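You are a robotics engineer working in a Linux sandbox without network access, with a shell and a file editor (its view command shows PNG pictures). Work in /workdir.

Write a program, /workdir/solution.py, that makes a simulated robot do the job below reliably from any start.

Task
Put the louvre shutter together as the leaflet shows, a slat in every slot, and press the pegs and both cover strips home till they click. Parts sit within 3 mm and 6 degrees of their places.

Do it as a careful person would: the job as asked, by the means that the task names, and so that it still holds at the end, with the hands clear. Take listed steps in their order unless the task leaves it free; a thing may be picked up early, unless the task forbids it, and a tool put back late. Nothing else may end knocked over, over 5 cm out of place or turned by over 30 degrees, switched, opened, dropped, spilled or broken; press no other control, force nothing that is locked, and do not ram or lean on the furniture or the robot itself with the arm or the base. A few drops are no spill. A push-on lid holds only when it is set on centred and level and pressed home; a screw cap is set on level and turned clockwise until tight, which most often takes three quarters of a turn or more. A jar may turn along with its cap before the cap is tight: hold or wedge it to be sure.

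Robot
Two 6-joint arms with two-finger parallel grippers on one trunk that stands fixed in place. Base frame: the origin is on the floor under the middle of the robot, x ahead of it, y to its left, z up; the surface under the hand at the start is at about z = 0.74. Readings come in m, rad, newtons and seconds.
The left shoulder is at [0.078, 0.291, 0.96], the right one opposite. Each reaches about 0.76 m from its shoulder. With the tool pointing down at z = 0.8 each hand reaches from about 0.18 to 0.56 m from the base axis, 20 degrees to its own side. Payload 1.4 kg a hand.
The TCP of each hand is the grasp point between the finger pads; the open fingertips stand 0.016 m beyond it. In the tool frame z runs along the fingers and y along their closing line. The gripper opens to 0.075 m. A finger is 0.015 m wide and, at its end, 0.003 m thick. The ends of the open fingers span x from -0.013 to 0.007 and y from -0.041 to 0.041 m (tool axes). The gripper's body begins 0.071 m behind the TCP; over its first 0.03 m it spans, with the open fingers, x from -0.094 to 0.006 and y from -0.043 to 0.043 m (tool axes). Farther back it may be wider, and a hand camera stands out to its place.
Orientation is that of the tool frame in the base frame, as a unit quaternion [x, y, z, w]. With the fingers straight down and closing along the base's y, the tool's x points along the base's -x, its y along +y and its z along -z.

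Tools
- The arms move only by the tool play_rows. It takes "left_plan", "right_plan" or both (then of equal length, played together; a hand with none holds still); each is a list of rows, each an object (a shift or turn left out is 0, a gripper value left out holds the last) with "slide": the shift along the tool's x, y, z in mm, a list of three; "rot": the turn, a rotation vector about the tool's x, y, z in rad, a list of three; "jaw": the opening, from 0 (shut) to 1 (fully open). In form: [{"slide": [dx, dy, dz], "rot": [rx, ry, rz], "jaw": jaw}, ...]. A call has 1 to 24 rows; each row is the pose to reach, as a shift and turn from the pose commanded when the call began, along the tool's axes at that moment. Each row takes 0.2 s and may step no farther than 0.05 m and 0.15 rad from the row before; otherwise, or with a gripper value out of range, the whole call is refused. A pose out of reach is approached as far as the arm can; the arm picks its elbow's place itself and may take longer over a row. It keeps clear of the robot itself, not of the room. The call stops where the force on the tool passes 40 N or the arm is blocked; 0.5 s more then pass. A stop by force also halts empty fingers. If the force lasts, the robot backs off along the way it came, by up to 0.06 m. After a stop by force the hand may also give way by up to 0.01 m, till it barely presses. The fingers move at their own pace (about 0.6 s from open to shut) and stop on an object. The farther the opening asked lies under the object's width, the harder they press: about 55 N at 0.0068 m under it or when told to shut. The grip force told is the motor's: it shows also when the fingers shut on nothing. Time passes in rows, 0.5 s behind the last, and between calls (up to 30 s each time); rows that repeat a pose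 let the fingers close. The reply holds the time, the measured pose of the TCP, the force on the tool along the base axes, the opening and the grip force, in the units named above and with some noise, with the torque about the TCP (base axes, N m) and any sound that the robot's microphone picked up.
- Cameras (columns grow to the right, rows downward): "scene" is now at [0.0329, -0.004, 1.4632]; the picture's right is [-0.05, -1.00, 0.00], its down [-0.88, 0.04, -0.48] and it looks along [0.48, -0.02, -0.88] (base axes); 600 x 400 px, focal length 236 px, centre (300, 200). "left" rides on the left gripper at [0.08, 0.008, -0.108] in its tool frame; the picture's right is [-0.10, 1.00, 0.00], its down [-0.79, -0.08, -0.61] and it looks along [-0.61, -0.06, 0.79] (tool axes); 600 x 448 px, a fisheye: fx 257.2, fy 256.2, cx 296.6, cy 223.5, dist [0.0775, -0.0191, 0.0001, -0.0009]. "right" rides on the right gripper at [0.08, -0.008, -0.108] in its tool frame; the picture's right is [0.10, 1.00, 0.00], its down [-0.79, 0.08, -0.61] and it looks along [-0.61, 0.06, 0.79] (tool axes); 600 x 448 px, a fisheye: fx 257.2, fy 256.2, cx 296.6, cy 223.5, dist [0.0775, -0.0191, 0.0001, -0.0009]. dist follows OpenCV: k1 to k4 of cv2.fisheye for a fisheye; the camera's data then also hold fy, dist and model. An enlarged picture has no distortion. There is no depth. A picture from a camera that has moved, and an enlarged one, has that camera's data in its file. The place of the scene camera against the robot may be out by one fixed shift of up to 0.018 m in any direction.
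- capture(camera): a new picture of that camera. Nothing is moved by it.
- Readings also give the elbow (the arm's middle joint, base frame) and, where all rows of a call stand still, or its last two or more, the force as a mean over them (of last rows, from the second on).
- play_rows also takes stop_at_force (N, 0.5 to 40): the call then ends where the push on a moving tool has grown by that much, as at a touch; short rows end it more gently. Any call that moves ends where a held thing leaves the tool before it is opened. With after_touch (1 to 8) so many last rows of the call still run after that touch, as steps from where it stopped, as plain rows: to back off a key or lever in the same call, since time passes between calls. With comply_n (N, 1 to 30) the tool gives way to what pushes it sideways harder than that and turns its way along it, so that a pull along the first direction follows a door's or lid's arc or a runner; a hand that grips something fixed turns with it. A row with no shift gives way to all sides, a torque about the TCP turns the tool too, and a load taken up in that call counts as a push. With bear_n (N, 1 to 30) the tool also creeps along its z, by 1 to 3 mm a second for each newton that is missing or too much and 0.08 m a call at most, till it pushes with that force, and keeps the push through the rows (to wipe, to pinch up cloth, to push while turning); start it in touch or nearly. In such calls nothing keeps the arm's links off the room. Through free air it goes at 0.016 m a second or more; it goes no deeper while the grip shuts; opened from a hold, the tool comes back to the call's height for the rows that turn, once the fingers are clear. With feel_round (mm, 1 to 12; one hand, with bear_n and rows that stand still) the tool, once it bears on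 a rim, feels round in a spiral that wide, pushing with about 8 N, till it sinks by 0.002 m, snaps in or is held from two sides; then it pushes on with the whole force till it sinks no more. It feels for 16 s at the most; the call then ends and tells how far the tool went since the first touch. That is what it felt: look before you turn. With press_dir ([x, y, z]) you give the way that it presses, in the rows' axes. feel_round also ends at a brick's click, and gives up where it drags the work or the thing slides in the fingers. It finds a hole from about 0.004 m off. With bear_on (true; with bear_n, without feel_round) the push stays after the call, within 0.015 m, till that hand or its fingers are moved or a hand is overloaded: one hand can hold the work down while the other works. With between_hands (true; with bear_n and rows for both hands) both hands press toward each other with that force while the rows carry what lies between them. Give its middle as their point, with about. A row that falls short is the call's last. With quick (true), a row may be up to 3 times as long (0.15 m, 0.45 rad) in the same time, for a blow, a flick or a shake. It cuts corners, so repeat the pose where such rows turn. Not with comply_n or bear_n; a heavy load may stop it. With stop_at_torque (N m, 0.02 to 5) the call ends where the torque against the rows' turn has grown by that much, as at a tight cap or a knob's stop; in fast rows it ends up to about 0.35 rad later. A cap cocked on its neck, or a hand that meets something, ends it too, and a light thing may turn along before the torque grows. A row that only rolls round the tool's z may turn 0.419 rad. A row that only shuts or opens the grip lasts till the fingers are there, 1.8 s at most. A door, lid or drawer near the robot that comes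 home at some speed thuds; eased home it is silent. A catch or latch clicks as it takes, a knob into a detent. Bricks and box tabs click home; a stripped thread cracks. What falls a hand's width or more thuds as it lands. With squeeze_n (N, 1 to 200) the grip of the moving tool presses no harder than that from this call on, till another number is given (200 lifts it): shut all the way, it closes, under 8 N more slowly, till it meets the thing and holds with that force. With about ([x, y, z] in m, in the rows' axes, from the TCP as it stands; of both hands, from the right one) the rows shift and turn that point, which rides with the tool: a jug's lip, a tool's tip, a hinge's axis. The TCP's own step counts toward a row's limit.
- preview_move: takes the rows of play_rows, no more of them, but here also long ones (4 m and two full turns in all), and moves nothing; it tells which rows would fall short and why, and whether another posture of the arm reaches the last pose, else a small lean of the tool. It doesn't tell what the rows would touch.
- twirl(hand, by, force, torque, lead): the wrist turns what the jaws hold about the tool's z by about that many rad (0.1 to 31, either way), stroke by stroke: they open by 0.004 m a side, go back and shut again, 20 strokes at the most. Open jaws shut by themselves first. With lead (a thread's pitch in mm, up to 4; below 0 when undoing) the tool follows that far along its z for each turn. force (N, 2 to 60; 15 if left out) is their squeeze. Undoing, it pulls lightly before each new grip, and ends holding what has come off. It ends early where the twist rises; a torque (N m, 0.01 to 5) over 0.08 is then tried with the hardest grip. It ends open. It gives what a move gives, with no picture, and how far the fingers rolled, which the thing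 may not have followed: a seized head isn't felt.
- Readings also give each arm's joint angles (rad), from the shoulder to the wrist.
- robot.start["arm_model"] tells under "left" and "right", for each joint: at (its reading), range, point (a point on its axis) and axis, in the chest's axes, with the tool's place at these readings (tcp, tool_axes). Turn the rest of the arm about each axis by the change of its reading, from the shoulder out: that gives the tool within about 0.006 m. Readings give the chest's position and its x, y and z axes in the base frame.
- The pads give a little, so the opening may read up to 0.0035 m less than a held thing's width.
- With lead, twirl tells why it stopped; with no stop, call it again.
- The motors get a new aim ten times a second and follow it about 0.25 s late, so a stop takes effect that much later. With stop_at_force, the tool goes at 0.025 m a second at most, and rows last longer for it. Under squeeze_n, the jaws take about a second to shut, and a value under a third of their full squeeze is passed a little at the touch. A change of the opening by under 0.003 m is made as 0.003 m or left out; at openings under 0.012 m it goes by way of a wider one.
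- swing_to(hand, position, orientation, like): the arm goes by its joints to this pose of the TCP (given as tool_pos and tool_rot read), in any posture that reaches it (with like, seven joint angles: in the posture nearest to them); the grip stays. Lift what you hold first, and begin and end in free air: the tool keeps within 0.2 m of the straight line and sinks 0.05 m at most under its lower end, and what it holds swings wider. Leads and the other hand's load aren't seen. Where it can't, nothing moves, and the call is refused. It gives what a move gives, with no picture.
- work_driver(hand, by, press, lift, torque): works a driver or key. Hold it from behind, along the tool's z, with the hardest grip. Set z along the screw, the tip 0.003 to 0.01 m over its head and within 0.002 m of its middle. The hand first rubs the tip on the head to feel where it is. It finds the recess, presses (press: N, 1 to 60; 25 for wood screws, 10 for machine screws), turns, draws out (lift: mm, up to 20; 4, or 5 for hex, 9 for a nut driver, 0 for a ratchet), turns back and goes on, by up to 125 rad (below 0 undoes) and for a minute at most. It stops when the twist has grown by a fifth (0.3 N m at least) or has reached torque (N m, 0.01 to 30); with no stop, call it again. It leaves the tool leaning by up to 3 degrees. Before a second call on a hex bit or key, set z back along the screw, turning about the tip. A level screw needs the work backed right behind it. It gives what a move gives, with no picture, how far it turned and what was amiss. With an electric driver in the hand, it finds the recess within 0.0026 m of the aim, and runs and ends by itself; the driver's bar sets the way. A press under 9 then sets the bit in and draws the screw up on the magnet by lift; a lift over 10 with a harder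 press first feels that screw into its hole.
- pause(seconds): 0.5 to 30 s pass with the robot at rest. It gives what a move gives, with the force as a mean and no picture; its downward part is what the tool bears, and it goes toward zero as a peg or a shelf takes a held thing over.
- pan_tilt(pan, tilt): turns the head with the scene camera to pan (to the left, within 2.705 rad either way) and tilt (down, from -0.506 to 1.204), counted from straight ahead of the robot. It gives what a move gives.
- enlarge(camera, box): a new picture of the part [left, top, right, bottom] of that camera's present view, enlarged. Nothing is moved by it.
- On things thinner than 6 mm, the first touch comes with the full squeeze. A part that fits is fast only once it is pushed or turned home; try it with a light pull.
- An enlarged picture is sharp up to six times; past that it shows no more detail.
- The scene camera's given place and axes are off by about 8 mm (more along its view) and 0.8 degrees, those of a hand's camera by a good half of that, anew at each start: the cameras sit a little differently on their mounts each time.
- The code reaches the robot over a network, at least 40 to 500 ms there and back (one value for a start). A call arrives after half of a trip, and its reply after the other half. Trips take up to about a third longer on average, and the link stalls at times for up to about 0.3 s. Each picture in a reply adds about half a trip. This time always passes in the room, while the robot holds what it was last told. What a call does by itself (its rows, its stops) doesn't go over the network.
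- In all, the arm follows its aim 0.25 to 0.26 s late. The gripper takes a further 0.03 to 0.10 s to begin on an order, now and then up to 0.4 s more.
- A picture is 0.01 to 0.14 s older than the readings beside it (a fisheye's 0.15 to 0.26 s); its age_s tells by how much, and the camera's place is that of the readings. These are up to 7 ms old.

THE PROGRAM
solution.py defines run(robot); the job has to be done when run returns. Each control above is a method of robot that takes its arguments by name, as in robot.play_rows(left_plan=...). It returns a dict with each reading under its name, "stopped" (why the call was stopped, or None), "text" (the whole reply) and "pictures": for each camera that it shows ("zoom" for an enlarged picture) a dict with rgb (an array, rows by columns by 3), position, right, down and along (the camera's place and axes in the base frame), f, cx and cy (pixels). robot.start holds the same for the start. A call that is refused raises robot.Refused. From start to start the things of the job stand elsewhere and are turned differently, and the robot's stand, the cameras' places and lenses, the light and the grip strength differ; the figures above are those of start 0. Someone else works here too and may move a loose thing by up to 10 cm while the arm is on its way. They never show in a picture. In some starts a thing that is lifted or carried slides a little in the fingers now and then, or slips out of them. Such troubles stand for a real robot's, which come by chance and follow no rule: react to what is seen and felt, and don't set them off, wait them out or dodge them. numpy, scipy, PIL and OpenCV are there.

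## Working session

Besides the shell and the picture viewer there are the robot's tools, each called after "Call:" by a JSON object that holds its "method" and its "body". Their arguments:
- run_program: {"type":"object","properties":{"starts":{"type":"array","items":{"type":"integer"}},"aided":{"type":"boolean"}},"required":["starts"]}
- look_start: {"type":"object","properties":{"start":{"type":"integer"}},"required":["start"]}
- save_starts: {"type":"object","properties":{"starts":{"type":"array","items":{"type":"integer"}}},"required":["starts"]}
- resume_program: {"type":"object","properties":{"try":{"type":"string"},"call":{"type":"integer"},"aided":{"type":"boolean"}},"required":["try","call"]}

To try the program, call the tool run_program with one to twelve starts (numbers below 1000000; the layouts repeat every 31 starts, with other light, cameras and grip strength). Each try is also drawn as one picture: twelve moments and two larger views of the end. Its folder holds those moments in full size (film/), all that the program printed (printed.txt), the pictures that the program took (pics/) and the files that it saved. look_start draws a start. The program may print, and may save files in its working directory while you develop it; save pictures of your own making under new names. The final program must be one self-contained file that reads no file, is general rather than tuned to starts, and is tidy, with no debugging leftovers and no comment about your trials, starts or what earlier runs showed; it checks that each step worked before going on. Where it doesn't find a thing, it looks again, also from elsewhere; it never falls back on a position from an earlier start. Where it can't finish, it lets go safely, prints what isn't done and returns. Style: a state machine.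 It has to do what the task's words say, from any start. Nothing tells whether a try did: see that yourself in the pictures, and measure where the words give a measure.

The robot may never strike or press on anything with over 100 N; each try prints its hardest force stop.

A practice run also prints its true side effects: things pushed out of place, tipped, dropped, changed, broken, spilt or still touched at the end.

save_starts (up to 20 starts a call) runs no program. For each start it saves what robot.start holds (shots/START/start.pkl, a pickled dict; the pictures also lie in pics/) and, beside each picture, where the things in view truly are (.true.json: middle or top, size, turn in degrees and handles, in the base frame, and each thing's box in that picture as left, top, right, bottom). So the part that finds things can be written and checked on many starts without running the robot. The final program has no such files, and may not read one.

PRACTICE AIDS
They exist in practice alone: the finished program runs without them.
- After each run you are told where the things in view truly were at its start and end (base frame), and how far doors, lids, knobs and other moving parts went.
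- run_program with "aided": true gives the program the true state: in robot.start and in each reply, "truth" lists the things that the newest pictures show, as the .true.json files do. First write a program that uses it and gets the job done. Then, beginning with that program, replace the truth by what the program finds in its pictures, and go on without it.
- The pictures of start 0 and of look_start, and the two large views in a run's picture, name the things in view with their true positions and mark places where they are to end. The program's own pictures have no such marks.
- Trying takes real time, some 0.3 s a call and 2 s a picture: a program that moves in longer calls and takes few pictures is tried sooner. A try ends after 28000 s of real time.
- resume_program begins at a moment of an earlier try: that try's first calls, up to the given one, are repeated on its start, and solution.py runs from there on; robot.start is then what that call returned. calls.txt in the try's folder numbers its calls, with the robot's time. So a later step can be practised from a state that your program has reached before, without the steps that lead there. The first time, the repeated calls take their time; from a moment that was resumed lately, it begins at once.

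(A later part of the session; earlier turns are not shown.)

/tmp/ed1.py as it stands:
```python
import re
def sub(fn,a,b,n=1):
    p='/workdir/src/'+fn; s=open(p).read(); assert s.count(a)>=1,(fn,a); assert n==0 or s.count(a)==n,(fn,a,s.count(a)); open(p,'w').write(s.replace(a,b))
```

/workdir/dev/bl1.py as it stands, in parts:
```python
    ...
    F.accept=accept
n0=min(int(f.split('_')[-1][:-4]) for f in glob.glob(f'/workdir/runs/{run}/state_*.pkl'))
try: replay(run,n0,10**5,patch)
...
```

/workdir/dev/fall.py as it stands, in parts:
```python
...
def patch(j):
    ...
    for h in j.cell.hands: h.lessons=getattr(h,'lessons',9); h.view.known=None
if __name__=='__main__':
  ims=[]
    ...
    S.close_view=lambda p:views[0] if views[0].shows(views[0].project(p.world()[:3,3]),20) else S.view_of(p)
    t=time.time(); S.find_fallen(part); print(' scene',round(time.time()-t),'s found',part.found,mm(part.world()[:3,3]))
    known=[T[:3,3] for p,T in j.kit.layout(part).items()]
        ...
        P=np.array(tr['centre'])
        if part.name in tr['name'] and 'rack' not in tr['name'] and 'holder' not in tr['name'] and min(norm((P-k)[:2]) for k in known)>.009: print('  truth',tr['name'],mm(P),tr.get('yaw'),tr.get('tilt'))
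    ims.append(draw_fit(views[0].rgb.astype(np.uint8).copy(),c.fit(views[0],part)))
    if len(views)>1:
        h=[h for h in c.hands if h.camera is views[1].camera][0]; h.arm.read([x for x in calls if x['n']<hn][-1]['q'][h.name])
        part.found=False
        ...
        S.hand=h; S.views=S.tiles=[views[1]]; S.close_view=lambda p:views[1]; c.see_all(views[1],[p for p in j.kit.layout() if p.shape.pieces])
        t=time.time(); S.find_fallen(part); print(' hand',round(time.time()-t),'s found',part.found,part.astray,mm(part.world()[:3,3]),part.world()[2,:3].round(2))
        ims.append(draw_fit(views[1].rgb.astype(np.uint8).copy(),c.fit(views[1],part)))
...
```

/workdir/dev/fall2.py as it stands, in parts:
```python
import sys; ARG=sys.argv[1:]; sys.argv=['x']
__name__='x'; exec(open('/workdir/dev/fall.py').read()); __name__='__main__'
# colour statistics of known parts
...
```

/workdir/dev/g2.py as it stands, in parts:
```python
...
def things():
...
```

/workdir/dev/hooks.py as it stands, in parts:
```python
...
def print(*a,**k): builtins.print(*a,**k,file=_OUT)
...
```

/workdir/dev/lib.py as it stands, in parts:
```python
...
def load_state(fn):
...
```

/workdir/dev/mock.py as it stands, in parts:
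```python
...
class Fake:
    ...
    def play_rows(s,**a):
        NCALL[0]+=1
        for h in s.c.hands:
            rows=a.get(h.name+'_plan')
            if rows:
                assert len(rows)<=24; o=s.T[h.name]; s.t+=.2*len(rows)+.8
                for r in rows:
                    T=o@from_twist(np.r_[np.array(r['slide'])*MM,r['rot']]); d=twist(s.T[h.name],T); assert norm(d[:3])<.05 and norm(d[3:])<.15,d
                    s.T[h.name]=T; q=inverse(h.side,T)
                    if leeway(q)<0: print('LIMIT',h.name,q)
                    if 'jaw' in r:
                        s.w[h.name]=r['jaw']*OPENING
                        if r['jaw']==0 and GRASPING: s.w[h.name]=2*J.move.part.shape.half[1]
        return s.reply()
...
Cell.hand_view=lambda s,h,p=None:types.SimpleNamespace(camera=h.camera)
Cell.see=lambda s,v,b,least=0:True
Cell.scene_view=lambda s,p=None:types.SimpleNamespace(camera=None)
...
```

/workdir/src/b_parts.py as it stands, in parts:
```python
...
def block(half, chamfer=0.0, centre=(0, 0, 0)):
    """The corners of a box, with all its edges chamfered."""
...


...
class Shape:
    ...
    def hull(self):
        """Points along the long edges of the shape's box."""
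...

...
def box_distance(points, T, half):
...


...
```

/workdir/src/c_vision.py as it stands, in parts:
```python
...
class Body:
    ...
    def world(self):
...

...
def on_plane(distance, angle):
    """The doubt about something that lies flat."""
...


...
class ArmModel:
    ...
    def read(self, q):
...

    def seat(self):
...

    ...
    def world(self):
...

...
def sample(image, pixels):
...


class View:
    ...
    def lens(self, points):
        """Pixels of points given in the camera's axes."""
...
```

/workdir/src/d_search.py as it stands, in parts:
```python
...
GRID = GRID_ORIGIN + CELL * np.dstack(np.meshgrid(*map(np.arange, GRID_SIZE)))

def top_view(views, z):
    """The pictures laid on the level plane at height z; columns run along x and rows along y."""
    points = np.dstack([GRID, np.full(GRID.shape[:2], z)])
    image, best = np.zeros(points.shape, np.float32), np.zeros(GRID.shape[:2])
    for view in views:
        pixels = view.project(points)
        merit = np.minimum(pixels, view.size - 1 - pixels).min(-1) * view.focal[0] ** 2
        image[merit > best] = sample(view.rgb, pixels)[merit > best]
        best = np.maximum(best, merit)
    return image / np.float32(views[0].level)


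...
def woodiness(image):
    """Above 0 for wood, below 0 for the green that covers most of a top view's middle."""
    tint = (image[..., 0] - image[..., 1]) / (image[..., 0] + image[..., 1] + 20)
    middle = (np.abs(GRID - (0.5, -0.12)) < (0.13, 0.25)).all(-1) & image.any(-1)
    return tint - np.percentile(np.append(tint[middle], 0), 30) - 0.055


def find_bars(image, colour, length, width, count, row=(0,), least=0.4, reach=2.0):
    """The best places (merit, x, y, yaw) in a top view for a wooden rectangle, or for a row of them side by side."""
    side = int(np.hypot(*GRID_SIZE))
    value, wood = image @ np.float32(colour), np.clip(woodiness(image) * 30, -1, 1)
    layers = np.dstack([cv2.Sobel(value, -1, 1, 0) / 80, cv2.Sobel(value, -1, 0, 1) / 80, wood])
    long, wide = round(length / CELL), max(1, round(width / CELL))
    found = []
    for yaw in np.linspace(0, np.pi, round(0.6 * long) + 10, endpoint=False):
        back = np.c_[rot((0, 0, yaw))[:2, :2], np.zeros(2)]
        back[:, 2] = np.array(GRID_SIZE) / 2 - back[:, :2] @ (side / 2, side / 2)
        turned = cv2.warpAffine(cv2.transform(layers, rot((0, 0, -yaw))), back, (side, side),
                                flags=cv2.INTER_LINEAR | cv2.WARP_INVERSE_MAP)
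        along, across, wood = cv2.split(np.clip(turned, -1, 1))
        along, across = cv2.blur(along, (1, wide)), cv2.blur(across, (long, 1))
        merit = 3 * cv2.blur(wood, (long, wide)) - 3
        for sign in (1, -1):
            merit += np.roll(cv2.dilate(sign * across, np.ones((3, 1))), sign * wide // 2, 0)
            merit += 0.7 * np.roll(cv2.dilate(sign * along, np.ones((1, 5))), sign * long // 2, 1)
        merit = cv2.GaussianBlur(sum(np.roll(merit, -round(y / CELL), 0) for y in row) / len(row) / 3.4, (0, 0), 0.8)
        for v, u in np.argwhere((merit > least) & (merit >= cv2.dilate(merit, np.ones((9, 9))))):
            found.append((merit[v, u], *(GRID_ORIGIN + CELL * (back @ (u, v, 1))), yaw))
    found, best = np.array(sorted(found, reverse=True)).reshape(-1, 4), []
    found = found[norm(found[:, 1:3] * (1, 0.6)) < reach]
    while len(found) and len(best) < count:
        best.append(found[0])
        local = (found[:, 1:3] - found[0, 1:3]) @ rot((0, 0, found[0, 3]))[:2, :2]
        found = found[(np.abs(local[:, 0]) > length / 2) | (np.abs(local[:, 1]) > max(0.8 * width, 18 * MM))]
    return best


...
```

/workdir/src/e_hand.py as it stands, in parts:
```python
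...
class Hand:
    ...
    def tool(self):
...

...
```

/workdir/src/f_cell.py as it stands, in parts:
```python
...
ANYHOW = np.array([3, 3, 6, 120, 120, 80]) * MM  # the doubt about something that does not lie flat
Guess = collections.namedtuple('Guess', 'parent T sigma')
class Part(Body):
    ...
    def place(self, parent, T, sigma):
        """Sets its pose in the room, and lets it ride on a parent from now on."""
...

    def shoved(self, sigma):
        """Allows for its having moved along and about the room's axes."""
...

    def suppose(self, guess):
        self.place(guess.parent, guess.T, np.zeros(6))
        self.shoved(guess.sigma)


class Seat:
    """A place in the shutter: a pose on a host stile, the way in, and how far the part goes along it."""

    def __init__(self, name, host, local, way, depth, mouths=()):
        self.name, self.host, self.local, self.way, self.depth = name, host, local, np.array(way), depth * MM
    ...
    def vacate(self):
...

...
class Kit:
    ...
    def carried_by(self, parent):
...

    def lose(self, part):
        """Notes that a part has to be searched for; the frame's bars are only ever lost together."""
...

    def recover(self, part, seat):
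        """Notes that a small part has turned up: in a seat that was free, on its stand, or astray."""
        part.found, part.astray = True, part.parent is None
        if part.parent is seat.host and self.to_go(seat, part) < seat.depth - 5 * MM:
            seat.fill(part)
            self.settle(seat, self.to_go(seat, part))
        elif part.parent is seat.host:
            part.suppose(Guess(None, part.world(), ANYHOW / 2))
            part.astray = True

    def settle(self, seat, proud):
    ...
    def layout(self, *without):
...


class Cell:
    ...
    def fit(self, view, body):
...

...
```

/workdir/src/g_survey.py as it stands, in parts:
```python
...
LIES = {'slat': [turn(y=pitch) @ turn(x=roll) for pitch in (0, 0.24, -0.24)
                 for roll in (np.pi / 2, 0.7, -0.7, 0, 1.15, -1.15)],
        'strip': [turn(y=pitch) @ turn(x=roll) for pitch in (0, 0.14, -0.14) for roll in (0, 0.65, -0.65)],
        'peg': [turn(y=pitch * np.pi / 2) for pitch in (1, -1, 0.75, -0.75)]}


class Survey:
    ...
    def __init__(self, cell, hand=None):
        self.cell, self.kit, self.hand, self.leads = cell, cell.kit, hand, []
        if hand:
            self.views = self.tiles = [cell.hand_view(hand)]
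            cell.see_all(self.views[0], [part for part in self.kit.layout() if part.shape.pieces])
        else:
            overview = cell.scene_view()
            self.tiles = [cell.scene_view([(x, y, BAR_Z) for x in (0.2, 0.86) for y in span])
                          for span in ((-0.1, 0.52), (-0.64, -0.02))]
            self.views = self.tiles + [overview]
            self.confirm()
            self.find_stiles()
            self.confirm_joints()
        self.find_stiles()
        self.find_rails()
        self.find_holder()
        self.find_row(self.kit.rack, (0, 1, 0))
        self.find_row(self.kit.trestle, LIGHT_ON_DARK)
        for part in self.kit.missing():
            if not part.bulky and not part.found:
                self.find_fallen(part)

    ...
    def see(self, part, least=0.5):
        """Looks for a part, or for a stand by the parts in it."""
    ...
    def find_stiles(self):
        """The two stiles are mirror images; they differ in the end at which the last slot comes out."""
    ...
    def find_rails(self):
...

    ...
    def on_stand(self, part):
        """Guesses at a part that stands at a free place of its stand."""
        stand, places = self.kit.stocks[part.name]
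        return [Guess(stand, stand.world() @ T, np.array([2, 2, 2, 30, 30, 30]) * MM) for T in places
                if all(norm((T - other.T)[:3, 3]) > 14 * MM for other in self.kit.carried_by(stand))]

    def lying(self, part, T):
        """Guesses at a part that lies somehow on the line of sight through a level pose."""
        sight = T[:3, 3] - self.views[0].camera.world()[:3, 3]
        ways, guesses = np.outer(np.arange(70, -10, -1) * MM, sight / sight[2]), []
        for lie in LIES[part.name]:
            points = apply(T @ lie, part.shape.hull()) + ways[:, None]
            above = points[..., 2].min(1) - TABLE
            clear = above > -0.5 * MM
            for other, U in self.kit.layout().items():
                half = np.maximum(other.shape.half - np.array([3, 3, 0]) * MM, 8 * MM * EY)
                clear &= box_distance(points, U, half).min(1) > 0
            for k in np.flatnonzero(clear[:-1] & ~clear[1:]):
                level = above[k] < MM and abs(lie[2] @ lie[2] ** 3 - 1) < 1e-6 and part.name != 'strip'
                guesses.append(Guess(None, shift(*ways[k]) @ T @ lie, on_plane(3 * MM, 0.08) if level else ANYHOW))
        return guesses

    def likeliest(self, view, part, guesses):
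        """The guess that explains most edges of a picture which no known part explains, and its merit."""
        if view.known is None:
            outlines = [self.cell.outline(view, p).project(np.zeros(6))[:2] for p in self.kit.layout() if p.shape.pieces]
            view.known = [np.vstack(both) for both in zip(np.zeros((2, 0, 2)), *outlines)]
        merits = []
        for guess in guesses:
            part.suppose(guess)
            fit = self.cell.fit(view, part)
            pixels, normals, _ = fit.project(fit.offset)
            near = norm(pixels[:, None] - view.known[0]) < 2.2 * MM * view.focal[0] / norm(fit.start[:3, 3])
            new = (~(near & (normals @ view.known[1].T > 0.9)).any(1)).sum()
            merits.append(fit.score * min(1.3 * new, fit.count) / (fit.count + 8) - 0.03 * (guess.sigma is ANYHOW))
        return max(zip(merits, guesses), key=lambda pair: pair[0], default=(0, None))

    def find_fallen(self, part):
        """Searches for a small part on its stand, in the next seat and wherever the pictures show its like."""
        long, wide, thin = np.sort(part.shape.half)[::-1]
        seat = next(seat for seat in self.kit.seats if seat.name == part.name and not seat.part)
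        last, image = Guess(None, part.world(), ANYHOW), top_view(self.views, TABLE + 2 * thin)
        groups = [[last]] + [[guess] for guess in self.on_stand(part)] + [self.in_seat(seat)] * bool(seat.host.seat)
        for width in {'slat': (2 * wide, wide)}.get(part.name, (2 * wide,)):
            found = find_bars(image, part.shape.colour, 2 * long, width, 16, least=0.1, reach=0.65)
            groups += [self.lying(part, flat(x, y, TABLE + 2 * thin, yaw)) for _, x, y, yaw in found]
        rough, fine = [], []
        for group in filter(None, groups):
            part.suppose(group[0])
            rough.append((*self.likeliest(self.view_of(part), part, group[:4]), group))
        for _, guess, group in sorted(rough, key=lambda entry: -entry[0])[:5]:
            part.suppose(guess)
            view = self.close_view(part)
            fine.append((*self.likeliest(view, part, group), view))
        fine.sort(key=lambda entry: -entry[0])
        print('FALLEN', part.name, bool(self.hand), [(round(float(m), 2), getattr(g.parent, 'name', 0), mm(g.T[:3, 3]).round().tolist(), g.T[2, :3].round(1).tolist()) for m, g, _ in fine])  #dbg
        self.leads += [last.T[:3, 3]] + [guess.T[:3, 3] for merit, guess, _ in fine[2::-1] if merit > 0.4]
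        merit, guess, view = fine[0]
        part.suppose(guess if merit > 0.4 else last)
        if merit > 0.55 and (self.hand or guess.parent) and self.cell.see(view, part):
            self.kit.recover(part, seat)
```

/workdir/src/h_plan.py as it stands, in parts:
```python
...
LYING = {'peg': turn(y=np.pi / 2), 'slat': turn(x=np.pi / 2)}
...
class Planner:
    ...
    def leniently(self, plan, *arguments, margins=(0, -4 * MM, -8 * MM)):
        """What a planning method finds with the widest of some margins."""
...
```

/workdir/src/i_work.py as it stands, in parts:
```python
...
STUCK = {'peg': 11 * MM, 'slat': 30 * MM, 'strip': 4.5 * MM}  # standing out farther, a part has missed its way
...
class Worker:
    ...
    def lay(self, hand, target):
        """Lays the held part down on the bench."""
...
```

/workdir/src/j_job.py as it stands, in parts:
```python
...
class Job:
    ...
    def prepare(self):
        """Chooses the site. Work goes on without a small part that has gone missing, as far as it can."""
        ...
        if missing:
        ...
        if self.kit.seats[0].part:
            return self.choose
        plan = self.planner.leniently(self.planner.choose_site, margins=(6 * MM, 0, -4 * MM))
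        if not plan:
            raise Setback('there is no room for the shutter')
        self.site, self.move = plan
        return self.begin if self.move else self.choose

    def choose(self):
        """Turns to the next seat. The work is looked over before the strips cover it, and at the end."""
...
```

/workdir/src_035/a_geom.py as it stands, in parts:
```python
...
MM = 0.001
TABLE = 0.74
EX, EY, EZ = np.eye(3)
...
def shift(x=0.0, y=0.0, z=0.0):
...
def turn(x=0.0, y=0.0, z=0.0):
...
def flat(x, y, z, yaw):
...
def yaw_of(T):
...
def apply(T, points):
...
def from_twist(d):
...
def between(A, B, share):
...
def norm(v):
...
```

```bash
cd /workdir && cat > /tmp/e.py <<'EOF'
exec(open('/tmp/ed1.py').read())
sub('d_search.py','''

def top_view(views, z):''','''MIDDLE = (np.abs(GRID - (0.5, -0.12)) < (0.13, 0.25)).all(-1)


def top_view(views, z):''')
sub('d_search.py','''    middle = (np.abs(GRID - (0.5, -0.12)) < (0.13, 0.25)).all(-1) & image.any(-1)
    return tint - np.percentile(np.append(tint[middle], 0), 30) - 0.055
''','''    return tint - np.percentile(np.append(tint[MIDDLE & image.any(-1)], 0), 30) - 0.055


def bench_colour(views):
    image = top_view(views, TABLE)
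    green = MIDDLE & (woodiness(image) < 0) & (image[..., 1] > 1.15 * image[..., 2])
    return np.median(image[green], 0) * views[0].level if green.any() else np.full(3, 100.0)
''')
G='g_survey.py'
sub(G,'''        'peg': [turn(y=pitch * np.pi / 2) for pitch in (1, -1, 0.75, -0.75)]}
''','''        'peg': [turn(y=pitch * np.pi / 2) for pitch in (1, -1, 0.75, -0.75)]}
SHADES = {'slat': (1.3, 3.0, 1.0), 'strip': (0.9, 1.7, 1.25), 'peg': (0.2, 0.9, 1.25)}  # against the bench: green from, to; least red
''')
sub(G,'''    def likeliest(self, view, part, guesses):''','''    def in_colour(self, fit):
        """The share of a fitted part's inside that has the colour of its kind."""
        half, (darkest, lightest, red) = fit.body.shape.half, SHADES[fit.body.name]
        inside = apply(fit.start @ from_twist(fit.offset), fit.edges[:, 0] * np.where(half < half.max(), 0.45, 0.9))
        r, g, _ = (sample(fit.view.rgb, fit.view.lens(inside)[None])[0] / self.green).T
        return np.mean((darkest < g) & (g < lightest) & (r > red * g))

    def likeliest(self, view, part, guesses):''')
sub(G,'''            merits.append(fit.score * min(1.3 * new, fit.count) / (fit.count + 8) - 0.03 * (guess.sigma is ANYHOW))
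''','''            merit = fit.score * min(1.3 * new, fit.count) / (fit.count + 8)
            if fit.count and guess.parent is None:
                merit *= min(0.2 + self.in_colour(fit), 1) - 0.05 * (guess.sigma is ANYHOW)
            merits.append(merit)
''')
sub(G,'''        self.find_stiles()
        self.find_rails()''','''        self.green = bench_colour(self.views)
        self.find_stiles()
        self.find_rails()''')
sub(G,'''            found = find_bars(image, part.shape.colour, 2 * long, width, 16, least=0.1, reach=0.65)
''','''            found = find_bars(image, part.shape.colour, 2 * long, width, 16, least=0.1, within=self.range)
''')
sub(G,'''        self.cell, self.kit, self.hand, self.leads = cell, cell.kit, hand, []
''','''        self.cell, self.kit, self.hand, self.leads = cell, cell.kit, hand, []
        self.range = (hand.tool()[:2, 3], 0.2) if hand else ((0.1, 0), 0.58)
''')
sub('d_search.py','least=0.4, reach=2.0):','least=0.4, within=((0, 0), 2.0)):')
sub('d_search.py','found = found[norm(found[:, 1:3] * (1, 0.6)) < reach]','found = found[norm(found[:, 1:3] - within[0]) < within[1]]')
s=open('/workdir/dev/fall.py').read()
s=s.replace("[x for x in calls if x['n']<hn][-1]","[x for x in calls if x['n']>hn][0]")
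s=s.replace("    t=time.time(); S.find_fallen(part); print(' scene'","    S.range=((0.1,0),.58); S.green=bench_colour(S.views); t=time.time(); S.find_fallen(part); print(' scene'")
s=s.replace("        t=time.time(); S.find_fallen(part); print(' hand'","        S.range=(h.tool()[:2,3],.2); S.green=bench_colour(S.views); t=time.time(); S.find_fallen(part); print(' hand',S.green")
s=s.replace("for k in known)>.009","for k in known)>.025")
open('/workdir/dev/fall.py','w').write(s)
EOF
python3 /tmp/e.py; sed -n 3,10p src/d_search.py
(python3 dev/fall.py 035_start0:345 035_start12:686 035_start18:792 034_start13:615 034_start12:387 > /tmp/o1 2>&1 & python3 dev/fall.py 034_start1:552 034_start6:742 034_start19:535 034_start16:421 034_start16:678 > /tmp/o2 2>&1 ; wait); cut -c1-420 /tmp/o1 /tmp/o2
```

```text
# ---------------------------------------------------------------- finding things on the bench

CELL = 2 * MM
GRID_ORIGIN, GRID_SIZE = np.array([0.1, -0.7]), (420, 650)
GRID = GRID_ORIGIN + CELL * np.dstack(np.meshgrid(*map(np.arange, GRID_SIZE)))
MIDDLE = (np.abs(GRID - (0.5, -0.12)) < (0.13, 0.25)).all(-1)


== 035_start0:345 peg [ 286.9 -190.2  764.2] [337, 338, 339, 340] 343
FALLEN peg False [(0.86, 0, [281.0, -182.0, 777.0], [-1.0, 0.0, 0.0]), (0.77, 0, [287.0, -190.0, 764.0], [-0.0, -0.0, 1.0]), (0.75, 0, [683.0, -34.0, 744.0], [1.0, 0.0, 0.0]), (0.75, 0, [654.0, 67.0, 752.0], [0.9, 0.0, 0.4]), (0.73, 0, [665.0, -3.0, 752.0], [0.9, 0.0, 0.4])]
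 scene 15 s found False [ 280.7 -181.8  777. ]
  truth walnut peg [ 292. -188.  776.] 12.0 90
FALLEN peg True [(0.86, 0, [281.0, -182.0, 777.0], [-1.0, 0.0, 0.0]), (0.85, 0, [281.0, -182.0, 777.0], [-1.0, 0.0, 0.0]), (0.67, 0, [278.0, -160.0, 784.0], [0.9, 0.0, 0.4]), (0.58, 0, [306.0, -311.0, 762.0], [1.0, 0.0, 0.0]), (0.57, 0, [312.0, -337.0, 762.0], [-1.0, 0.0, 0.0])]
 hand [84.5    93.2773 68.0625] 12 s found True True [ 282.4 -182.6  777.6] [-0.99  0.    0.12]
== 035_start12:686 strip [432.5 -77.1 780.9] [678, 679, 680, 681] 684
FALLEN strip False [(0.73, 'stile', [432.0, -77.0, 777.0], [0.0, 0.0, 1.0]), (0.71, 0, [432.0, -72.0, 785.0], [0.0, 0.6, 0.8]), (0.69, 0, [432.0, -77.0, 781.0], [0.0, 0.0, 1.0]), (0.62, 0, [496.0, 246.0, 793.0], [0.1, -0.6, 0.8]), (0.48, 0, [469.0, 160.0, 793.0], [0.1, -0.6, 0.8])]
 scene 27 s found True [432.3 -77.1 778.7]
FALLEN strip True [(0.57, 'stile', [432.0, -77.0, 777.0], [-0.0, -0.0, 1.0]), (0.52, 0, [432.0, -77.0, 779.0], [0.0, 0.0, 1.0]), (0.31, 0, [457.0, 26.0, 787.0], [0.0, 0.6, 0.8]), (0.3, 0, [417.0, -37.0, 786.0], [0.0, 0.6, 0.8]), (0.27, 0, [443.0, 60.0, 786.0], [0.1, 0.0, 1.0])]
 hand [118.3145 121.5918  84.6426] 23 s found True False [432.5 -77.1 778.6] [-0. -0.  1.]
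== 035_start18:792 slat [510.1  11.5 756.9] [788, 789, 790, 791] 786
FALLEN slat False [(0.82, 'stile', [509.0, 12.0, 757.0], [-0.0, -0.6, 0.8]), (0.75, 0, [479.0, 1.0, 776.0], [0.0, 1.0, 0.0]), (0.61, 0, [510.0, 12.0, 757.0], [-0.0, -0.6, 0.8]), (0.56, 0, [521.0, 20.0, 791.0], [0.2, -0.6, 0.7]), (0.51, 0, [532.0, 8.0, 790.0], [0.0, 0.0, 1.0])]
 scene 46 s found True [509.2  11.5 757.1]
  truth louvre slat [505.  11. 757.] 120.0 41
== 034_start13:615 slat [393.6  71.9 829.6] [607, 608, 609, 610] 613
FALLEN slat False [(0.77, 0, [393.0, 89.0, 749.0], [0.0, -0.9, 0.4]), (0.76, 0, [390.0, 84.0, 749.0], [0.0, -0.9, 0.4]), (0.63, 0, [468.0, -118.0, 798.0], [0.2, 0.0, 1.0]), (0.56, 0, [449.0, -74.0, 804.0], [-0.2, 0.0, 1.0]), (0.52, 0, [352.0, -84.0, 787.0], [0.0, 0.6, 0.8])]
 scene 46 s found False [393.1  89.3 749. ]
  truth louvre slat [375.  96. 743.] -113.0 90
FALLEN slat True [(0.82, 0, [391.0, 84.0, 749.0], [0.0, -0.9, 0.4]), (0.81, 0, [390.0, 78.0, 749.0], [0.0, -0.9, 0.4]), (0.8, 0, [393.0, 89.0, 749.0], [0.0, -0.9, 0.4]), (0.57, 0, [454.0, 109.0, 781.0], [0.0, 0.0, 1.0]), (0.45, 0, [356.0, -47.0, 804.0], [0.2, 0.0, 1.0])]
 hand [58.9004 71.998  55.9883] 32 s found True True [392.3  83.2 751.4] [ 0.03 -0.94  0.34]
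== 034_start12:387 peg [ 405.4 -214.8  765.3] [379, 380, 381, 382] 385
FALLEN peg False [(0.84, 'peg holder', [405.0, -215.0, 766.0], [0.0, -0.0, 1.0]), (0.8, 0, [405.0, -215.0, 765.0], [-0.0, -0.0, 1.0]), (0.79, 0, [487.0, 230.0, 769.0], [-1.0, 0.0, 0.0]), (0.79, 0, [473.0, 189.0, 789.0], [1.0, 0.0, 0.0]), (0.79, 0, [404.0, 217.0, 796.0], [-0.9, 0.0, 0.4])]
 scene 15 s found True [ 404.3 -214.6  765.1]
FALLEN peg True [(0.81, 0, [404.0, -215.0, 765.0], [-0.0, -0.0, 1.0]), (0.52, 0, [431.0, -155.0, 772.0], [-1.0, 0.0, 0.0]), (0.51, 0, [451.0, -205.0, 771.0], [0.9, 0.0, 0.4]), (0.5, 'peg holder', [401.0, -183.0, 766.0], [0.0, -0.0, 1.0]), (0.49, 'peg holder', [409.0, -247.0, 766.0], [0.0, -0.0, 1.0])]
 hand [105.4395 108.0469  75.1562] 10 s found True True [ 404.7 -215.1  765.6] [-0.01 -0.04  1.  ]
== 034_start1:552 slat [385.1  46.5 775.1] [544, 545, 546, 547] 550
FALLEN slat False [(0.9, 'stile', [386.0, 32.0, 757.0], [0.0, -0.6, 0.8]), (0.8, 0, [356.0, 35.0, 776.0], [0.0, 1.0, 0.0]), (0.74, 0, [385.0, 46.0, 775.0], [0.0, -0.6, 0.8]), (0.56, 0, [363.0, -84.0, 804.0], [0.2, 0.0, 1.0]), (0.53, 0, [363.0, -14.0, 805.0], [-0.2, 0.0, 1.0])]
 scene 45 s found True [385.9  32.9 757.9]
FALLEN slat True [(0.9, 'stile', [386.0, 33.0, 757.0], [0.0, 0.6, 0.8]), (0.78, 0, [372.0, 31.0, 792.0], [-0.2, 1.0, 0.0]), (0.76, 0, [379.0, 38.0, 780.0], [-0.2, 1.0, 0.0]), (0.72, 0, [386.0, 33.0, 758.0], [-0.0, -0.6, 0.8]), (0.63, 0, [308.0, 31.0, 791.0], [-0.2, 0.9, 0.4])]
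 hand [102.8594 105.5156  75.3516] 44 s found True False [385.6  33.8 758.5] [0.   0.64 0.77]
== 034_start6:742 strip [401.9 406.8 787.4] [734, 735, 736, 737] 740
FALLEN strip False [(0.87, 'strip rack', [402.0, 405.0, 761.0], [-0.0, -0.0, 1.0]), (0.85, 0, [397.0, 406.0, 767.0], [-0.1, 0.0, 1.0]), (0.71, 0, [402.0, 407.0, 787.0], [0.0, 0.0, 1.0]), (0.45, 0, [365.0, 140.0, 776.0], [0.0, -0.6, 0.8]), (0.38, 0, [354.0, 221.0, 793.0], [-0.1, -0.6, 0.8])]
 scene 27 s found True [398.9 407.6 760.7]
FALLEN strip True [(0.88, 0, [399.0, 408.0, 761.0], [0.0, -0.0, 1.0]), (0.87, 0, [402.0, 408.0, 767.0], [0.1, 0.0, 1.0]), (0.49, 0, [353.0, 240.0, 776.0], [0.0, 0.6, 0.8]), (0.35, 0, [493.0, 243.0, 767.0], [0.0, -0.6, 0.8]), (0.34, 0, [569.0, 465.0, 752.0], [0.0, -0.6, 0.8])]
 hand [104.1191 108.918   83.0938] 18 s found True True [398.7 407.6 760.1] [-0.01  0.02  1.  ]
== 034_start19:535 slat [334.1  21.9 772.7] [527, 528, 529, 530] 533
FALLEN slat False [(0.92, 'stile', [338.0, 10.0, 758.0], [0.0, -0.6, 0.8]), (0.71, 0, [332.0, 14.0, 770.0], [-0.2, -0.6, 0.7]), (0.63, 0, [353.0, 8.0, 798.0], [0.2, -0.6, 0.7]), (0.54, 0, [260.0, -18.0, 784.0], [-0.2, 0.9, 0.4]), (0.53, 0, [334.0, 22.0, 773.0], [0.0, -0.6, 0.8])]
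 scene 44 s found True [337.5  10.6 757.5]
  truth louvre slat [356.  20. 757.] 100.0 41
FALLEN slat True [(0.89, 'stile', [338.0, 10.0, 757.0], [-0.0, 0.6, 0.8]), (0.77, 0, [326.0, 14.0, 778.0], [-0.2, 1.0, 0.0]), (0.72, 0, [323.0, 6.0, 791.0], [0.2, 1.0, 0.0]), (0.69, 0, [338.0, 11.0, 757.0], [0.0, -0.6, 0.8]), (0.44, 0, [331.0, -14.0, 790.0], [0.0, 0.0, 1.0])]
 hand [ 95.1865 106.8018  80.8374] 51 s found True False [337.7  10.5 757.2] [-0.    0.64  0.76]
== 034_start16:421 slat [519.8 142.7 768.1] [417, 418, 419, 420] 415
FALLEN slat False [(0.79, 'slat rack', [520.0, 142.0, 768.0], [-0.0, 0.0, 1.0]), (0.59, 0, [512.0, 139.0, 788.0], [-0.2, -0.6, 0.7]), (0.54, 0, [378.0, 145.0, 799.0], [0.0, -0.6, 0.8]), (0.52, 0, [356.0, -203.0, 787.0], [0.0, 0.6, 0.8]), (0.47, 0, [363.0, -134.0, 775.0], [0.0, 1.0, 0.0])]
 scene 30 s found True [518.2 141.7 769.8]
  truth louvre slat [520. 146. 768.] -3.0 0
== 034_start16:678 strip [544.3 340.  789.1] [674, 675, 676, 677] 669
FALLEN strip False [(0.89, 'strip rack', [540.0, 337.0, 761.0], [0.0, -0.0, 1.0]), (0.86, 0, [539.0, 338.0, 762.0], [0.0, 0.0, 1.0]), (0.78, 0, [544.0, 340.0, 789.0], [0.0, 0.0, 1.0]), (0.41, 0, [510.0, 90.0, 793.0], [-0.1, 0.6, 0.8]), (0.4, 0, [488.0, -171.0, 793.0], [-0.1, -0.6, 0.8])]
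 scene 14 s found True [536.9 337.7 760.1]
```

```bash
cd /workdir && cat > /tmp/e.py <<'EOF'
exec(open('/tmp/ed1.py').read())
G='g_survey.py'
s=open('/workdir/src/'+G).read()
a=s.index("    def lying(self"); b=s.index("    def in_colour")
s=s[:a]+'''    def lying(self, part, T):
        """Guesses at a part on the line of sight through a level pose: flat on the bench, or else on other things."""
        sight = T[:3, 3] - self.views[0].camera.world()[:3, 3]
        ways, guesses = np.outer(np.arange(70, -10, -1) * MM, sight / sight[2]), []
        for lie in LIES[part.name]:
            points = apply(T @ lie, part.shape.hull()) + ways[:, None]
            clear = above = points[..., 2].min(1) > TABLE - 0.5 * MM
            for other, U in self.kit.layout().items():
                half = np.maximum(other.shape.half - np.array([3, 3, 0]) * MM, 8 * MM * EY)
                clear = clear & (box_distance(points, U, half).min(1) > 0)
            stops, bench = clear[:-1] & ~clear[1:], above.sum() - 1
            if part.name != 'strip' and np.abs(lie[2, :2]).max() > 0.999:
                guesses.append(Guess(None, shift(*ways[bench]) @ T @ lie, on_plane(3 * MM, 0.08)))
                stops[bench:] = False
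            guesses += [Guess(None, shift(*way) @ T @ lie, ANYHOW) for way in ways[:-1][stops]]
        return guesses

'''+s[b:]
open('/workdir/src/'+G,'w').write(s)
sub(G,"- 0.05 * (guess.sigma is ANYHOW)","- 0.08 * (guess.sigma is ANYHOW)")
sub(G,"for other in self.kit.carried_by(stand))]","for other in self.kit.carried_by(stand) if other.found)]")
sub(G,'''        part.suppose(guess if merit > 0.4 else last)
        if merit > 0.55 and (self.hand or guess.parent) and self.cell.see(view, part):
            self.kit.recover(part, seat)
''','''        part.suppose(guess if merit > 0.4 else last)
        if merit > 0.6 and (self.hand or guess.parent) and self.cell.see(view, part):
            self.kit.recover(part, seat)
        else:
            self.kit.lose(part)
''')
EOF
python3 /tmp/e.py; sed -i "s/for k in known)>.025/for k in known)>.025 or part.name=='strip' and 'strip' in tr['name']/" dev/fall.py
(python3 dev/fall.py 035_start12:686 > /tmp/o1 2>&1 & python3 dev/fall.py 034_start13:615  > /tmp/o2 2>&1 ; wait); cut -c1-420 /tmp/o1 /tmp/o2; cp /tmp/f035_start12_686.png /tmp/a.png
```

```text
== 035_start12:686 strip [432.5 -77.1 780.9] [678, 679, 680, 681] 684
FALLEN strip False [(0.73, 'stile', [432.0, -77.0, 777.0], [0.0, 0.0, 1.0]), (0.69, 0, [432.0, -72.0, 785.0], [0.0, 0.6, 0.8]), (0.67, 0, [432.0, -77.0, 781.0], [0.0, 0.0, 1.0]), (0.6, 0, [496.0, 246.0, 793.0], [0.1, -0.6, 0.8]), (0.45, 0, [469.0, 160.0, 793.0], [0.1, -0.6, 0.8])]
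 scene 22 s found True [432.3 -77.1 778.7]
FALLEN strip True [(0.57, 'stile', [432.0, -77.0, 777.0], [-0.0, -0.0, 1.0]), (0.5, 0, [432.0, -77.0, 779.0], [0.0, 0.0, 1.0]), (0.3, 0, [457.0, 26.0, 787.0], [0.0, 0.6, 0.8]), (0.29, 0, [417.0, -37.0, 786.0], [0.0, 0.6, 0.8]), (0.26, 0, [443.0, 60.0, 786.0], [0.1, 0.0, 1.0])]
 hand [118.3145 121.5918  84.6426] 20 s found False False [432.5 -77.1 777. ] [-0. -0.  1.]
== 034_start13:615 slat [393.6  71.9 829.6] [607, 608, 609, 610] 613
FALLEN slat False [(0.74, 0, [394.0, 85.0, 743.0], [0.0, 1.0, 0.0]), (0.74, 0, [393.0, 89.0, 749.0], [0.0, -0.9, 0.4]), (0.56, 0, [387.0, -178.0, 787.0], [0.0, 0.6, 0.8]), (0.54, 0, [449.0, -74.0, 804.0], [-0.2, 0.0, 1.0]), (0.51, 0, [352.0, -84.0, 787.0], [0.0, 0.6, 0.8])]
 scene 46 s found False [393.5  84.7 743. ]
  truth louvre slat [375.  96. 743.] -113.0 90
FALLEN slat True [(0.81, 0, [393.0, 84.0, 743.0], [0.0, 1.0, 0.0]), (0.8, 0, [392.0, 78.0, 743.0], [0.0, 1.0, 0.0]), (0.71, 0, [394.0, 85.0, 743.0], [0.0, 1.0, 0.0]), (0.43, 0, [356.0, -47.0, 804.0], [0.2, 0.0, 1.0]), (0.34, 0, [436.0, 8.0, 782.0], [0.0, 0.6, 0.8])]
 hand [58.9004 71.998  55.9883] 22 s found True True [392.6  84.1 743. ] [-0.  1.  0.]
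```

View /tmp/a.png

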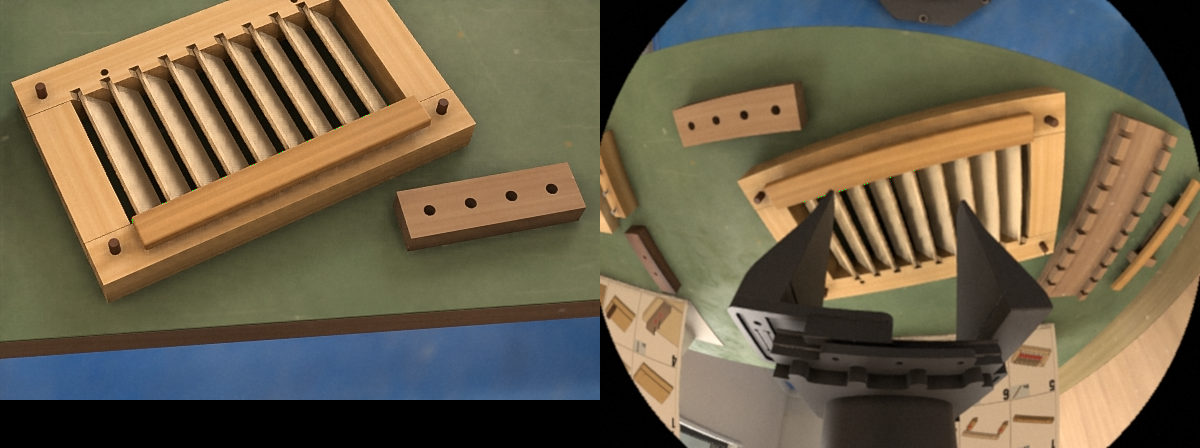

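```bash
cd /workdir && cat > /tmp/e.py <<'EOF'
exec(open('/tmp/ed1.py').read())
sub('f_cell.py','''        elif part.parent is seat.host:
            part.suppose(Guess(None, part.world(), ANYHOW / 2))
            part.astray = True
''','''        elif part.parent is seat.host:
            part.stray()
''')
sub('f_cell.py','''        self.shoved(guess.sigma)
''','''        self.shoved(guess.sigma)

    def stray(self):
        """Notes that it merely rests where it is believed to be."""
        self.suppose(Guess(None, self.world(), ANYHOW / 3))
        self.astray = True
''')
sub('j_job.py','''            return self.choose
        self.kit.lose(seat.part)
''','''            return self.choose
        if seat.name == 'strip' and proud > STUCK['strip'] and self.findings[seat] < 3:
            self.findings[seat] += 1
            seat.part.stray()
            seat.vacate()
            return self.choose
        self.kit.lose(seat.part)
''')
EOF
python3 /tmp/e.py; cat dev/replay.py | head -60; sed -i 's/^Cell.see=lambda s,v,b,least=0:True/Cell.see=lambda s,v,b,least=0:True\nCell.frame_view=lambda s:None/' dev/mock.py; sed -i 's/2\*J.move.part.shape.half\[1\]/2*J.move.part.shape.half[np.abs(J.move.grasp.held[:3,1]).argmax()]/' dev/mock.py; ls /tmp/surv*.pkl | wc -l; time python3 dev/mock.py 3 2>&1 | tail -32
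```

```text
"""replay(run, state_n, until, hook): re-runs a try's own program on its recorded replies."""
import pickle,sys,types,io,os,builtins
class Done(BaseException): pass
def replay(run,n0,until,patch=None,quiet=True):
    d=f'/workdir/runs/{run}'
    calls={c['n']:c for c in pickle.load(open(d+'/calls.pkl','rb'))}
    pics={}; f=open(d+'/logs.pkl','rb')
    while True:
        try: l=pickle.load(f); pics[l['n']]=l
        except EOFError: break
    os.makedirs('/tmp/rp',exist_ok=True); os.chdir('/tmp/rp')
    m=types.ModuleType('<run_path>'); sys.modules['<run_path>']=m; G=m.__dict__
    exec(compile(open(d+'/solution.py').read(),'sol','exec'),G)
    G['_alias']=lambda:None; G['save_state']=lambda j:None
    G['print']=(lambda *a,**k:None) if quiet else builtins.print
    class Robot:
        class Refused(Exception): pass
        def __getattr__(s,name):
            def f(**a):
                n=G['NCALL'][0]+1
                if n>until: raise Done
                if name in('capture','enlarge'):
                    l=pics[n]; assert l['cam']==a['camera'],(n,l['cam'],a)
                    return {'pictures':{a['camera'] if name=='capture' else 'zoom':l['pic']}}
                assert calls[n]['control']==name
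                return calls[n]['r']
            return f
    j,G['NCALL'][0]=pickle.load(open(f'{d}/state_{n0}.pkl','rb')); j.cell.robot=Robot()
    last=max(n for n,l in pics.items() if n<=n0 and l['cam']=='scene' and l['box'] is None)
    j.cell.overview=G['View'](pics[last]['pic'],j.cell.head)
    if patch: patch(G,j)
    try: j.run(j.choose)
    except Done: pass
    return G,j
20
seat 7 t=371 n=184 tamp right peg True 0.4
seat 8 t=385 n=194 draw left slat False 0.8
seat 8 t=405 n=203 insert left slat True 1.8
   inspect slat 0.0 0.0 0 0 0
seat 9 t=439 n=218 draw left slat False 0.8
seat 9 t=456 n=226 insert left slat True 1.8
   inspect slat 0.0 0.0 0 0 0
seat 10 t=490 n=241 insert left slat True 1.4
   inspect slat 0.0 0.0 0 0 0
seat 11 t=521 n=255 insert left slat True 1.2
   inspect slat 0.0 0.0 0 0 0
seat 12 t=551 n=269 insert left slat True 1.1
   inspect slat 0.0 0.0 0 0 0
seat 13 t=582 n=283 insert left slat True 1.1
   inspect slat 0.0 0.0 0 0 0
seat 14 t=612 n=297 insert left slat True 1.1
   inspect slat 0.0 0.0 0 0 0
seat 15 t=643 n=311 insert left slat True 1.0
   inspect slat 0.0 0.0 0 0 0
seat 16 t=673 n=325 insert left slat True 1.0
   inspect slat 20.2 0.0 0 0 0
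seat 16 t=701 n=338 tamp left slat True 0.3
   inspect slat 8.2 0.0 0 1 0
seat 16 t=716 n=347 tamp left slat True 0.3
seat 17 t=731 n=355 insert left strip True 1.3
route [-0.013 -0.001 -0.002 -0.035 -0.076]
   inspect strip 2.1 0.0 0 0 0
seat 17 t=755 n=366 tamp left strip True 0.4
seat 18 t=771 n=374 insert left strip True 1.4
   inspect strip 2.1 0.0 0 0 0
seat 18 t=794 n=385 tamp left strip True 0.5
The shutter is together.
real	0m31.416s
user	0m28.246s
sys	0m3.310s
```

```bash
cd /workdir && cat > dev/stray.py <<'EOF'
import sys; ARG=sys.argv[1:]; sys.argv=['x']
__name__='x'; exec(open('/workdir/dev/fall.py').read()); __name__='__main__'
import builtins,re as _re
def print(*a,**k):
    if 'MARGIN' not in str(a): builtins.print(*a,**k)
def state_for(run,seatno):
    for f in sorted(glob.glob(f'/workdir/runs/{run}/state_*.pkl'),key=lambda f:int(_re.findall(r'(\d+)\.pkl',f)[0])):
        j=load_state(f)
        if sum(s.done for s in j.kit.seats)==seatno: patch(j); return j
def settle_pose(j,part,T,lie):
    """drop straight down, trying pitches; the lowest centre wins"""
    best=None; lay=j.kit.layout(part)
    pts=np.array([(x,y,z) for x in np.linspace(-1,1,15) for y in (-1,0,1) for z in (-1,1)])*part.shape.half if part.name!='peg' else np.array([(0,0,z) for z in np.linspace(-1,1,7)])*part.shape.half
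    for pitch in np.linspace(-.5,.5,21):
        U=T@turn(y=pitch)@lie; P=apply(U,pts); floor=np.full(len(P),TABLE)
        for p,W in lay.items():
            top=apply(W,block(p.shape.half))[:,2].max(); Q=P.copy(); Q[:,2]=top-.002
            floor=np.where(box_distance(Q,W,p.shape.half)<.0021,np.maximum(floor,top),floor)
        dz=(floor-P[:,2]).max()+(.004 if part.name=='peg' else 0)
        if best is None or dz+1e-4*abs(pitch)<best[0]: best=(dz+1e-4*abs(pitch),shift(z=dz)@U,pitch)
    return best[1:]
if __name__=='__main__':
  kind=ARG[0]; rng=np.random.default_rng(1); tally=collections.Counter()
  for s in ARG[1:]:
    run=f'035_start{s}'; seatno={'peg':4+rng.integers(4),'slat':8+rng.integers(9),'strip':17+rng.integers(2)}[kind]
    j=state_for(run,seatno)
    if not j: continue
    K,P=j.kit,j.planner; seat=K.seats[seatno]; site=K.stiles[0].world(); m=P.leniently(P.delivery,K.layout(),site,seat)
    if not m: continue
    part=m.part; A,B=part.world(),m.target; o=[]
    for k in range(10):
        u=rng.random(); xy=(A*(1-u)+B*u)[:2,3]+rng.normal(size=2)*.02
        yaw=rng.random()*6.3 if kind=='peg' else yaw_of(between(flat(0,0,0,yaw_of(A)),flat(0,0,0,yaw_of(B)),u))+rng.normal()*.25
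        T,pitch=settle_pose(j,part,flat(*xy,TABLE,yaw),LYING.get(kind,np.eye(4)))
        part.place(None,T,np.zeros(6)); part.astray=True; t=time.time()
        mv=P.leniently(P.stray_move,part,K.layout(),site,seat)
        r='none' if not mv else mv.skill; tally[r]+=1
        o.append(f"{r[0].upper()}{'' if not mv else '%.0f'%mv.cost}(z{(T[2,3]-TABLE)*1e3:.0f} p{pitch:.1f}{' x%.0f y%.0f'%tuple(T[:2,3]*1e3) if not mv else ''})")
    print(s,seatno,*o,flush=True)
  print(kind,tally)
EOF
(python3 dev/stray.py slat 3 9 13 14 15 16 12 18 > /tmp/o1 2>&1 & (python3 dev/stray.py peg 3 9 13 14 15 16 12 18; python3 dev/stray.py strip 3 9 13 14 15 16 12 18) > /tmp/o2 2>&1 ; wait); cat /tmp/o1 /tmp/o2
```

```text
3 12 I3(z36 p-0.2) I2(z23 p-0.3) I2(z23 p-0.3) I3(z44 p-0.1) I4(z48 p0.0) I2(z26 p-0.3) I3(z36 p0.0) L3(z48 p0.0) I3(z26 p-0.3) I3(z36 p-0.5)
9 15 I3(z36 p0.0) N(z47 p0.0 x408 y206) I5(z47 p0.5) I2(z36 p0.0) N(z45 p-0.2 x403 y164) I3(z36 p0.0) I2(z43 p-0.1) I2(z42 p0.1) I2(z41 p0.2) I3(z35 p0.0)
13 15 I3(z35 p0.0) I2(z42 p-0.1) I2(z44 p0.1) I2(z20 p0.2) I2(z42 p-0.1) I3(z35 p0.0) I3(z27 p0.4) I3(z35 p0.0) I3(z35 p-0.5) I3(z35 p0.0)
14 9 I3(z46 p-0.1) I3(z35 p0.0) I3(z23 p-0.3) I3(z37 p-0.2) L3(z35 p-0.5) I4(z21 p0.2) I3(z35 p0.2) I3(z35 p0.0) I3(z21 p0.2) I4(z45 p-0.1)
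15 16 L3(z16 p0.2) I2(z21 p-0.2) L3(z27 p0.4) I3(z36 p0.0) I2(z42 p0.1) I3(z3 p0.0) I3(z3 p0.0) I3(z3 p0.0) I3(z36 p0.0) I3(z35 p0.0)
16 11 I2(z24 p0.3) I2(z47 p0.0) I3(z23 p0.3) I3(z32 p0.4) I3(z27 p0.0) I2(z36 p0.0) I2(z23 p0.3) I2(z42 p-0.5) I2(z35 p-0.5) I2(z36 p0.0)
12 14 N(z34 p-0.1 x417 y112) N(z33 p-0.0 x398 y122) I3(z27 p0.0) I3(z36 p0.0) N(z41 p0.1 x430 y108) I3(z43 p0.1) I4(z42 p0.2) I4(z47 p0.0) I3(z35 p0.0) I3(z27 p0.0)
18 8 I3(z23 p0.3) I4(z35 p0.0) I4(z19 p-0.2) L3(z31 p0.4) I4(z35 p0.0) I4(z27 p0.0) I4(z35 p0.0) I4(z23 p-0.3) L3(z34 p0.1) L3(z42 p-0.1)
slat Counter({'insert': 68, 'lay': 7, 'none': 5})
3 5 I2(z36 p0.0) N(z37 p0.0 x456 y103) I3(z37 p0.0) I2(z37 p0.0) I2(z37 p0.0) I3(z37 p0.0) N(z37 p0.0 x434 y-5) I3(z4 p0.0) I2(z37 p0.0) I3(z37 p0.0)
9 7 I2(z26 p0.0) N(z29 p0.5 x481 y-246) N(z36 p0.0 x478 y-238) N(z26 p0.0 x417 y-348) N(z4 p0.0 x463 y-302) N(z4 p0.0 x467 y-259) N(z4 p0.0 x498 y-309) N(z4 p0.0 x464 y-318) N(z26 p0.0 x451 y-383) I2(z36 p0.0)
13 7 I2(z23 p-0.5) I3(z36 p0.0) I3(z26 p0.0) N(z33 p0.5 x497 y-284) I3(z36 p0.0) N(z36 p0.0 x443 y-293) I2(z36 p0.0) I3(z36 p0.0) I2(z36 p0.0) N(z4 p0.0 x509 y-291)
14 7 I2(z26 p0.0) I3(z36 p0.0) N(z36 p0.0 x567 y-196) N(z36 p0.0 x548 y-203) I2(z36 p0.0) N(z36 p0.0 x452 y-178) N(z36 p0.0 x627 y-189) N(z36 p0.0 x461 y-207) I3(z34 p-0.3) N(z29 p0.5 x551 y-187)
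15 4 I2(z36 p0.0) I2(z36 p0.0) N(z4 p0.0 x359 y-220) I3(z36 p0.0) I2(z19 p-0.5) I2(z4 p0.0) I2(z36 p0.0) N(z26 p0.5 x386 y-179) I3(z26 p-0.4) N(z4 p0.0 x360 y-90)
16 7 N(z4 p0.0 x512 y-433) I3(z4 p0.0) N(z4 p0.0 x480 y-316) I3(z26 p0.0) N(z19 p0.5 x482 y-391) N(z23 p0.5 x491 y-416) I2(z36 p0.0) N(z4 p0.0 x522 y-289) I2(z26 p0.0) I2(z19 p-0.5)
12 4 I2(z4 p0.0) I2(z26 p0.0) N(z7 p-0.1 x400 y-115) N(z36 p0.0 x398 y-38) I2(z4 p0.0) I2(z43 p-0.5) I2(z33 p-0.5) N(z26 p0.0 x410 y-283) N(z33 p0.5 x377 y-15) N(z36 p0.0 x399 y-44)
18 4 I2(z4 p0.0) I3(z26 p0.0) I2(z36 p0.0) N(z36 p0.0 x427 y-3) N(z16 p0.5 x434 y-123) I1(z47 p-0.5) I2(z26 p-0.3) N(z36 p0.0 x408 y-22) N(z4 p0.0 x414 y-101) N(z4 p0.0 x424 y-201)
peg Counter({'insert': 43, 'none': 37})
3 18 I1(z5 p0.0) I1(z44 p0.1) I2(z38 p0.0) I1(z29 p0.0) I1(z29 p0.0) I1(z38 p0.0) I1(z37 p-0.0) I1(z29 p0.1) I2(z37 p0.0) I2(z27 p-0.1)
9 17 I1(z39 p0.0) I1(z31 p0.0) I1(z31 p0.0) I1(z38 p0.0) I1(z29 p0.0) I1(z39 p0.0) I1(z47 p0.1) I1(z45 p0.1) I1(z38 p0.0) I1(z34 p-0.2)
13 17 I1(z38 p0.0) I1(z37 p0.0) I1(z29 p0.0) I1(z29 p0.0) I1(z38 p0.0) I1(z37 p-0.0) I1(z29 p0.0) I1(z37 p0.0) I1(z37 p-0.0) I1(z37 p0.0)
14 17 I2(z31 p0.0) I2(z38 p0.0) I1(z38 p0.0) I2(z44 p-0.1) I2(z31 p0.0) I1(z38 p0.0) I2(z29 p0.0) I2(z41 p-0.1) I1(z38 p0.0) I2(z31 p0.0)
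15 18 I3(z29 p0.0) I3(z5 p0.0) I3(z29 p0.0) I3(z36 p0.0) I3(z37 p0.0) I3(z29 p0.0) I3(z29 p0.0) I3(z19 p0.1) N(z30 p0.2 x619 y-124) I3(z37 p0.0)
16 18 I2(z38 p0.0) I3(z5 p0.0) I1(z43 p0.1) I1(z38 p0.0) I2(z21 p0.0) I1(z38 p0.0) I1(z38 p0.0) I2(z29 p0.0) I2(z29 p0.0) I1(z36 p-0.0)
12 17 I1(z29 p0.0) I1(z29 p0.0) I3(z24 p0.1) I1(z38 p0.0) I1(z29 p0.0) I1(z37 p0.0) I1(z29 p0.0) I2(z21 p0.0) I1(z37 p-0.0) I1(z31 p0.0)
18 17 I2(z38 p0.0) I1(z30 p0.2) I2(z36 p-0.0) I2(z30 p0.0) I2(z30 p0.0) I2(z5 p0.0) I1(z38 p0.0) I2(z38 p0.0) I2(z30 p0.0) I2(z30 p-0.2)
strip Counter({'insert': 79, 'none': 1})
```

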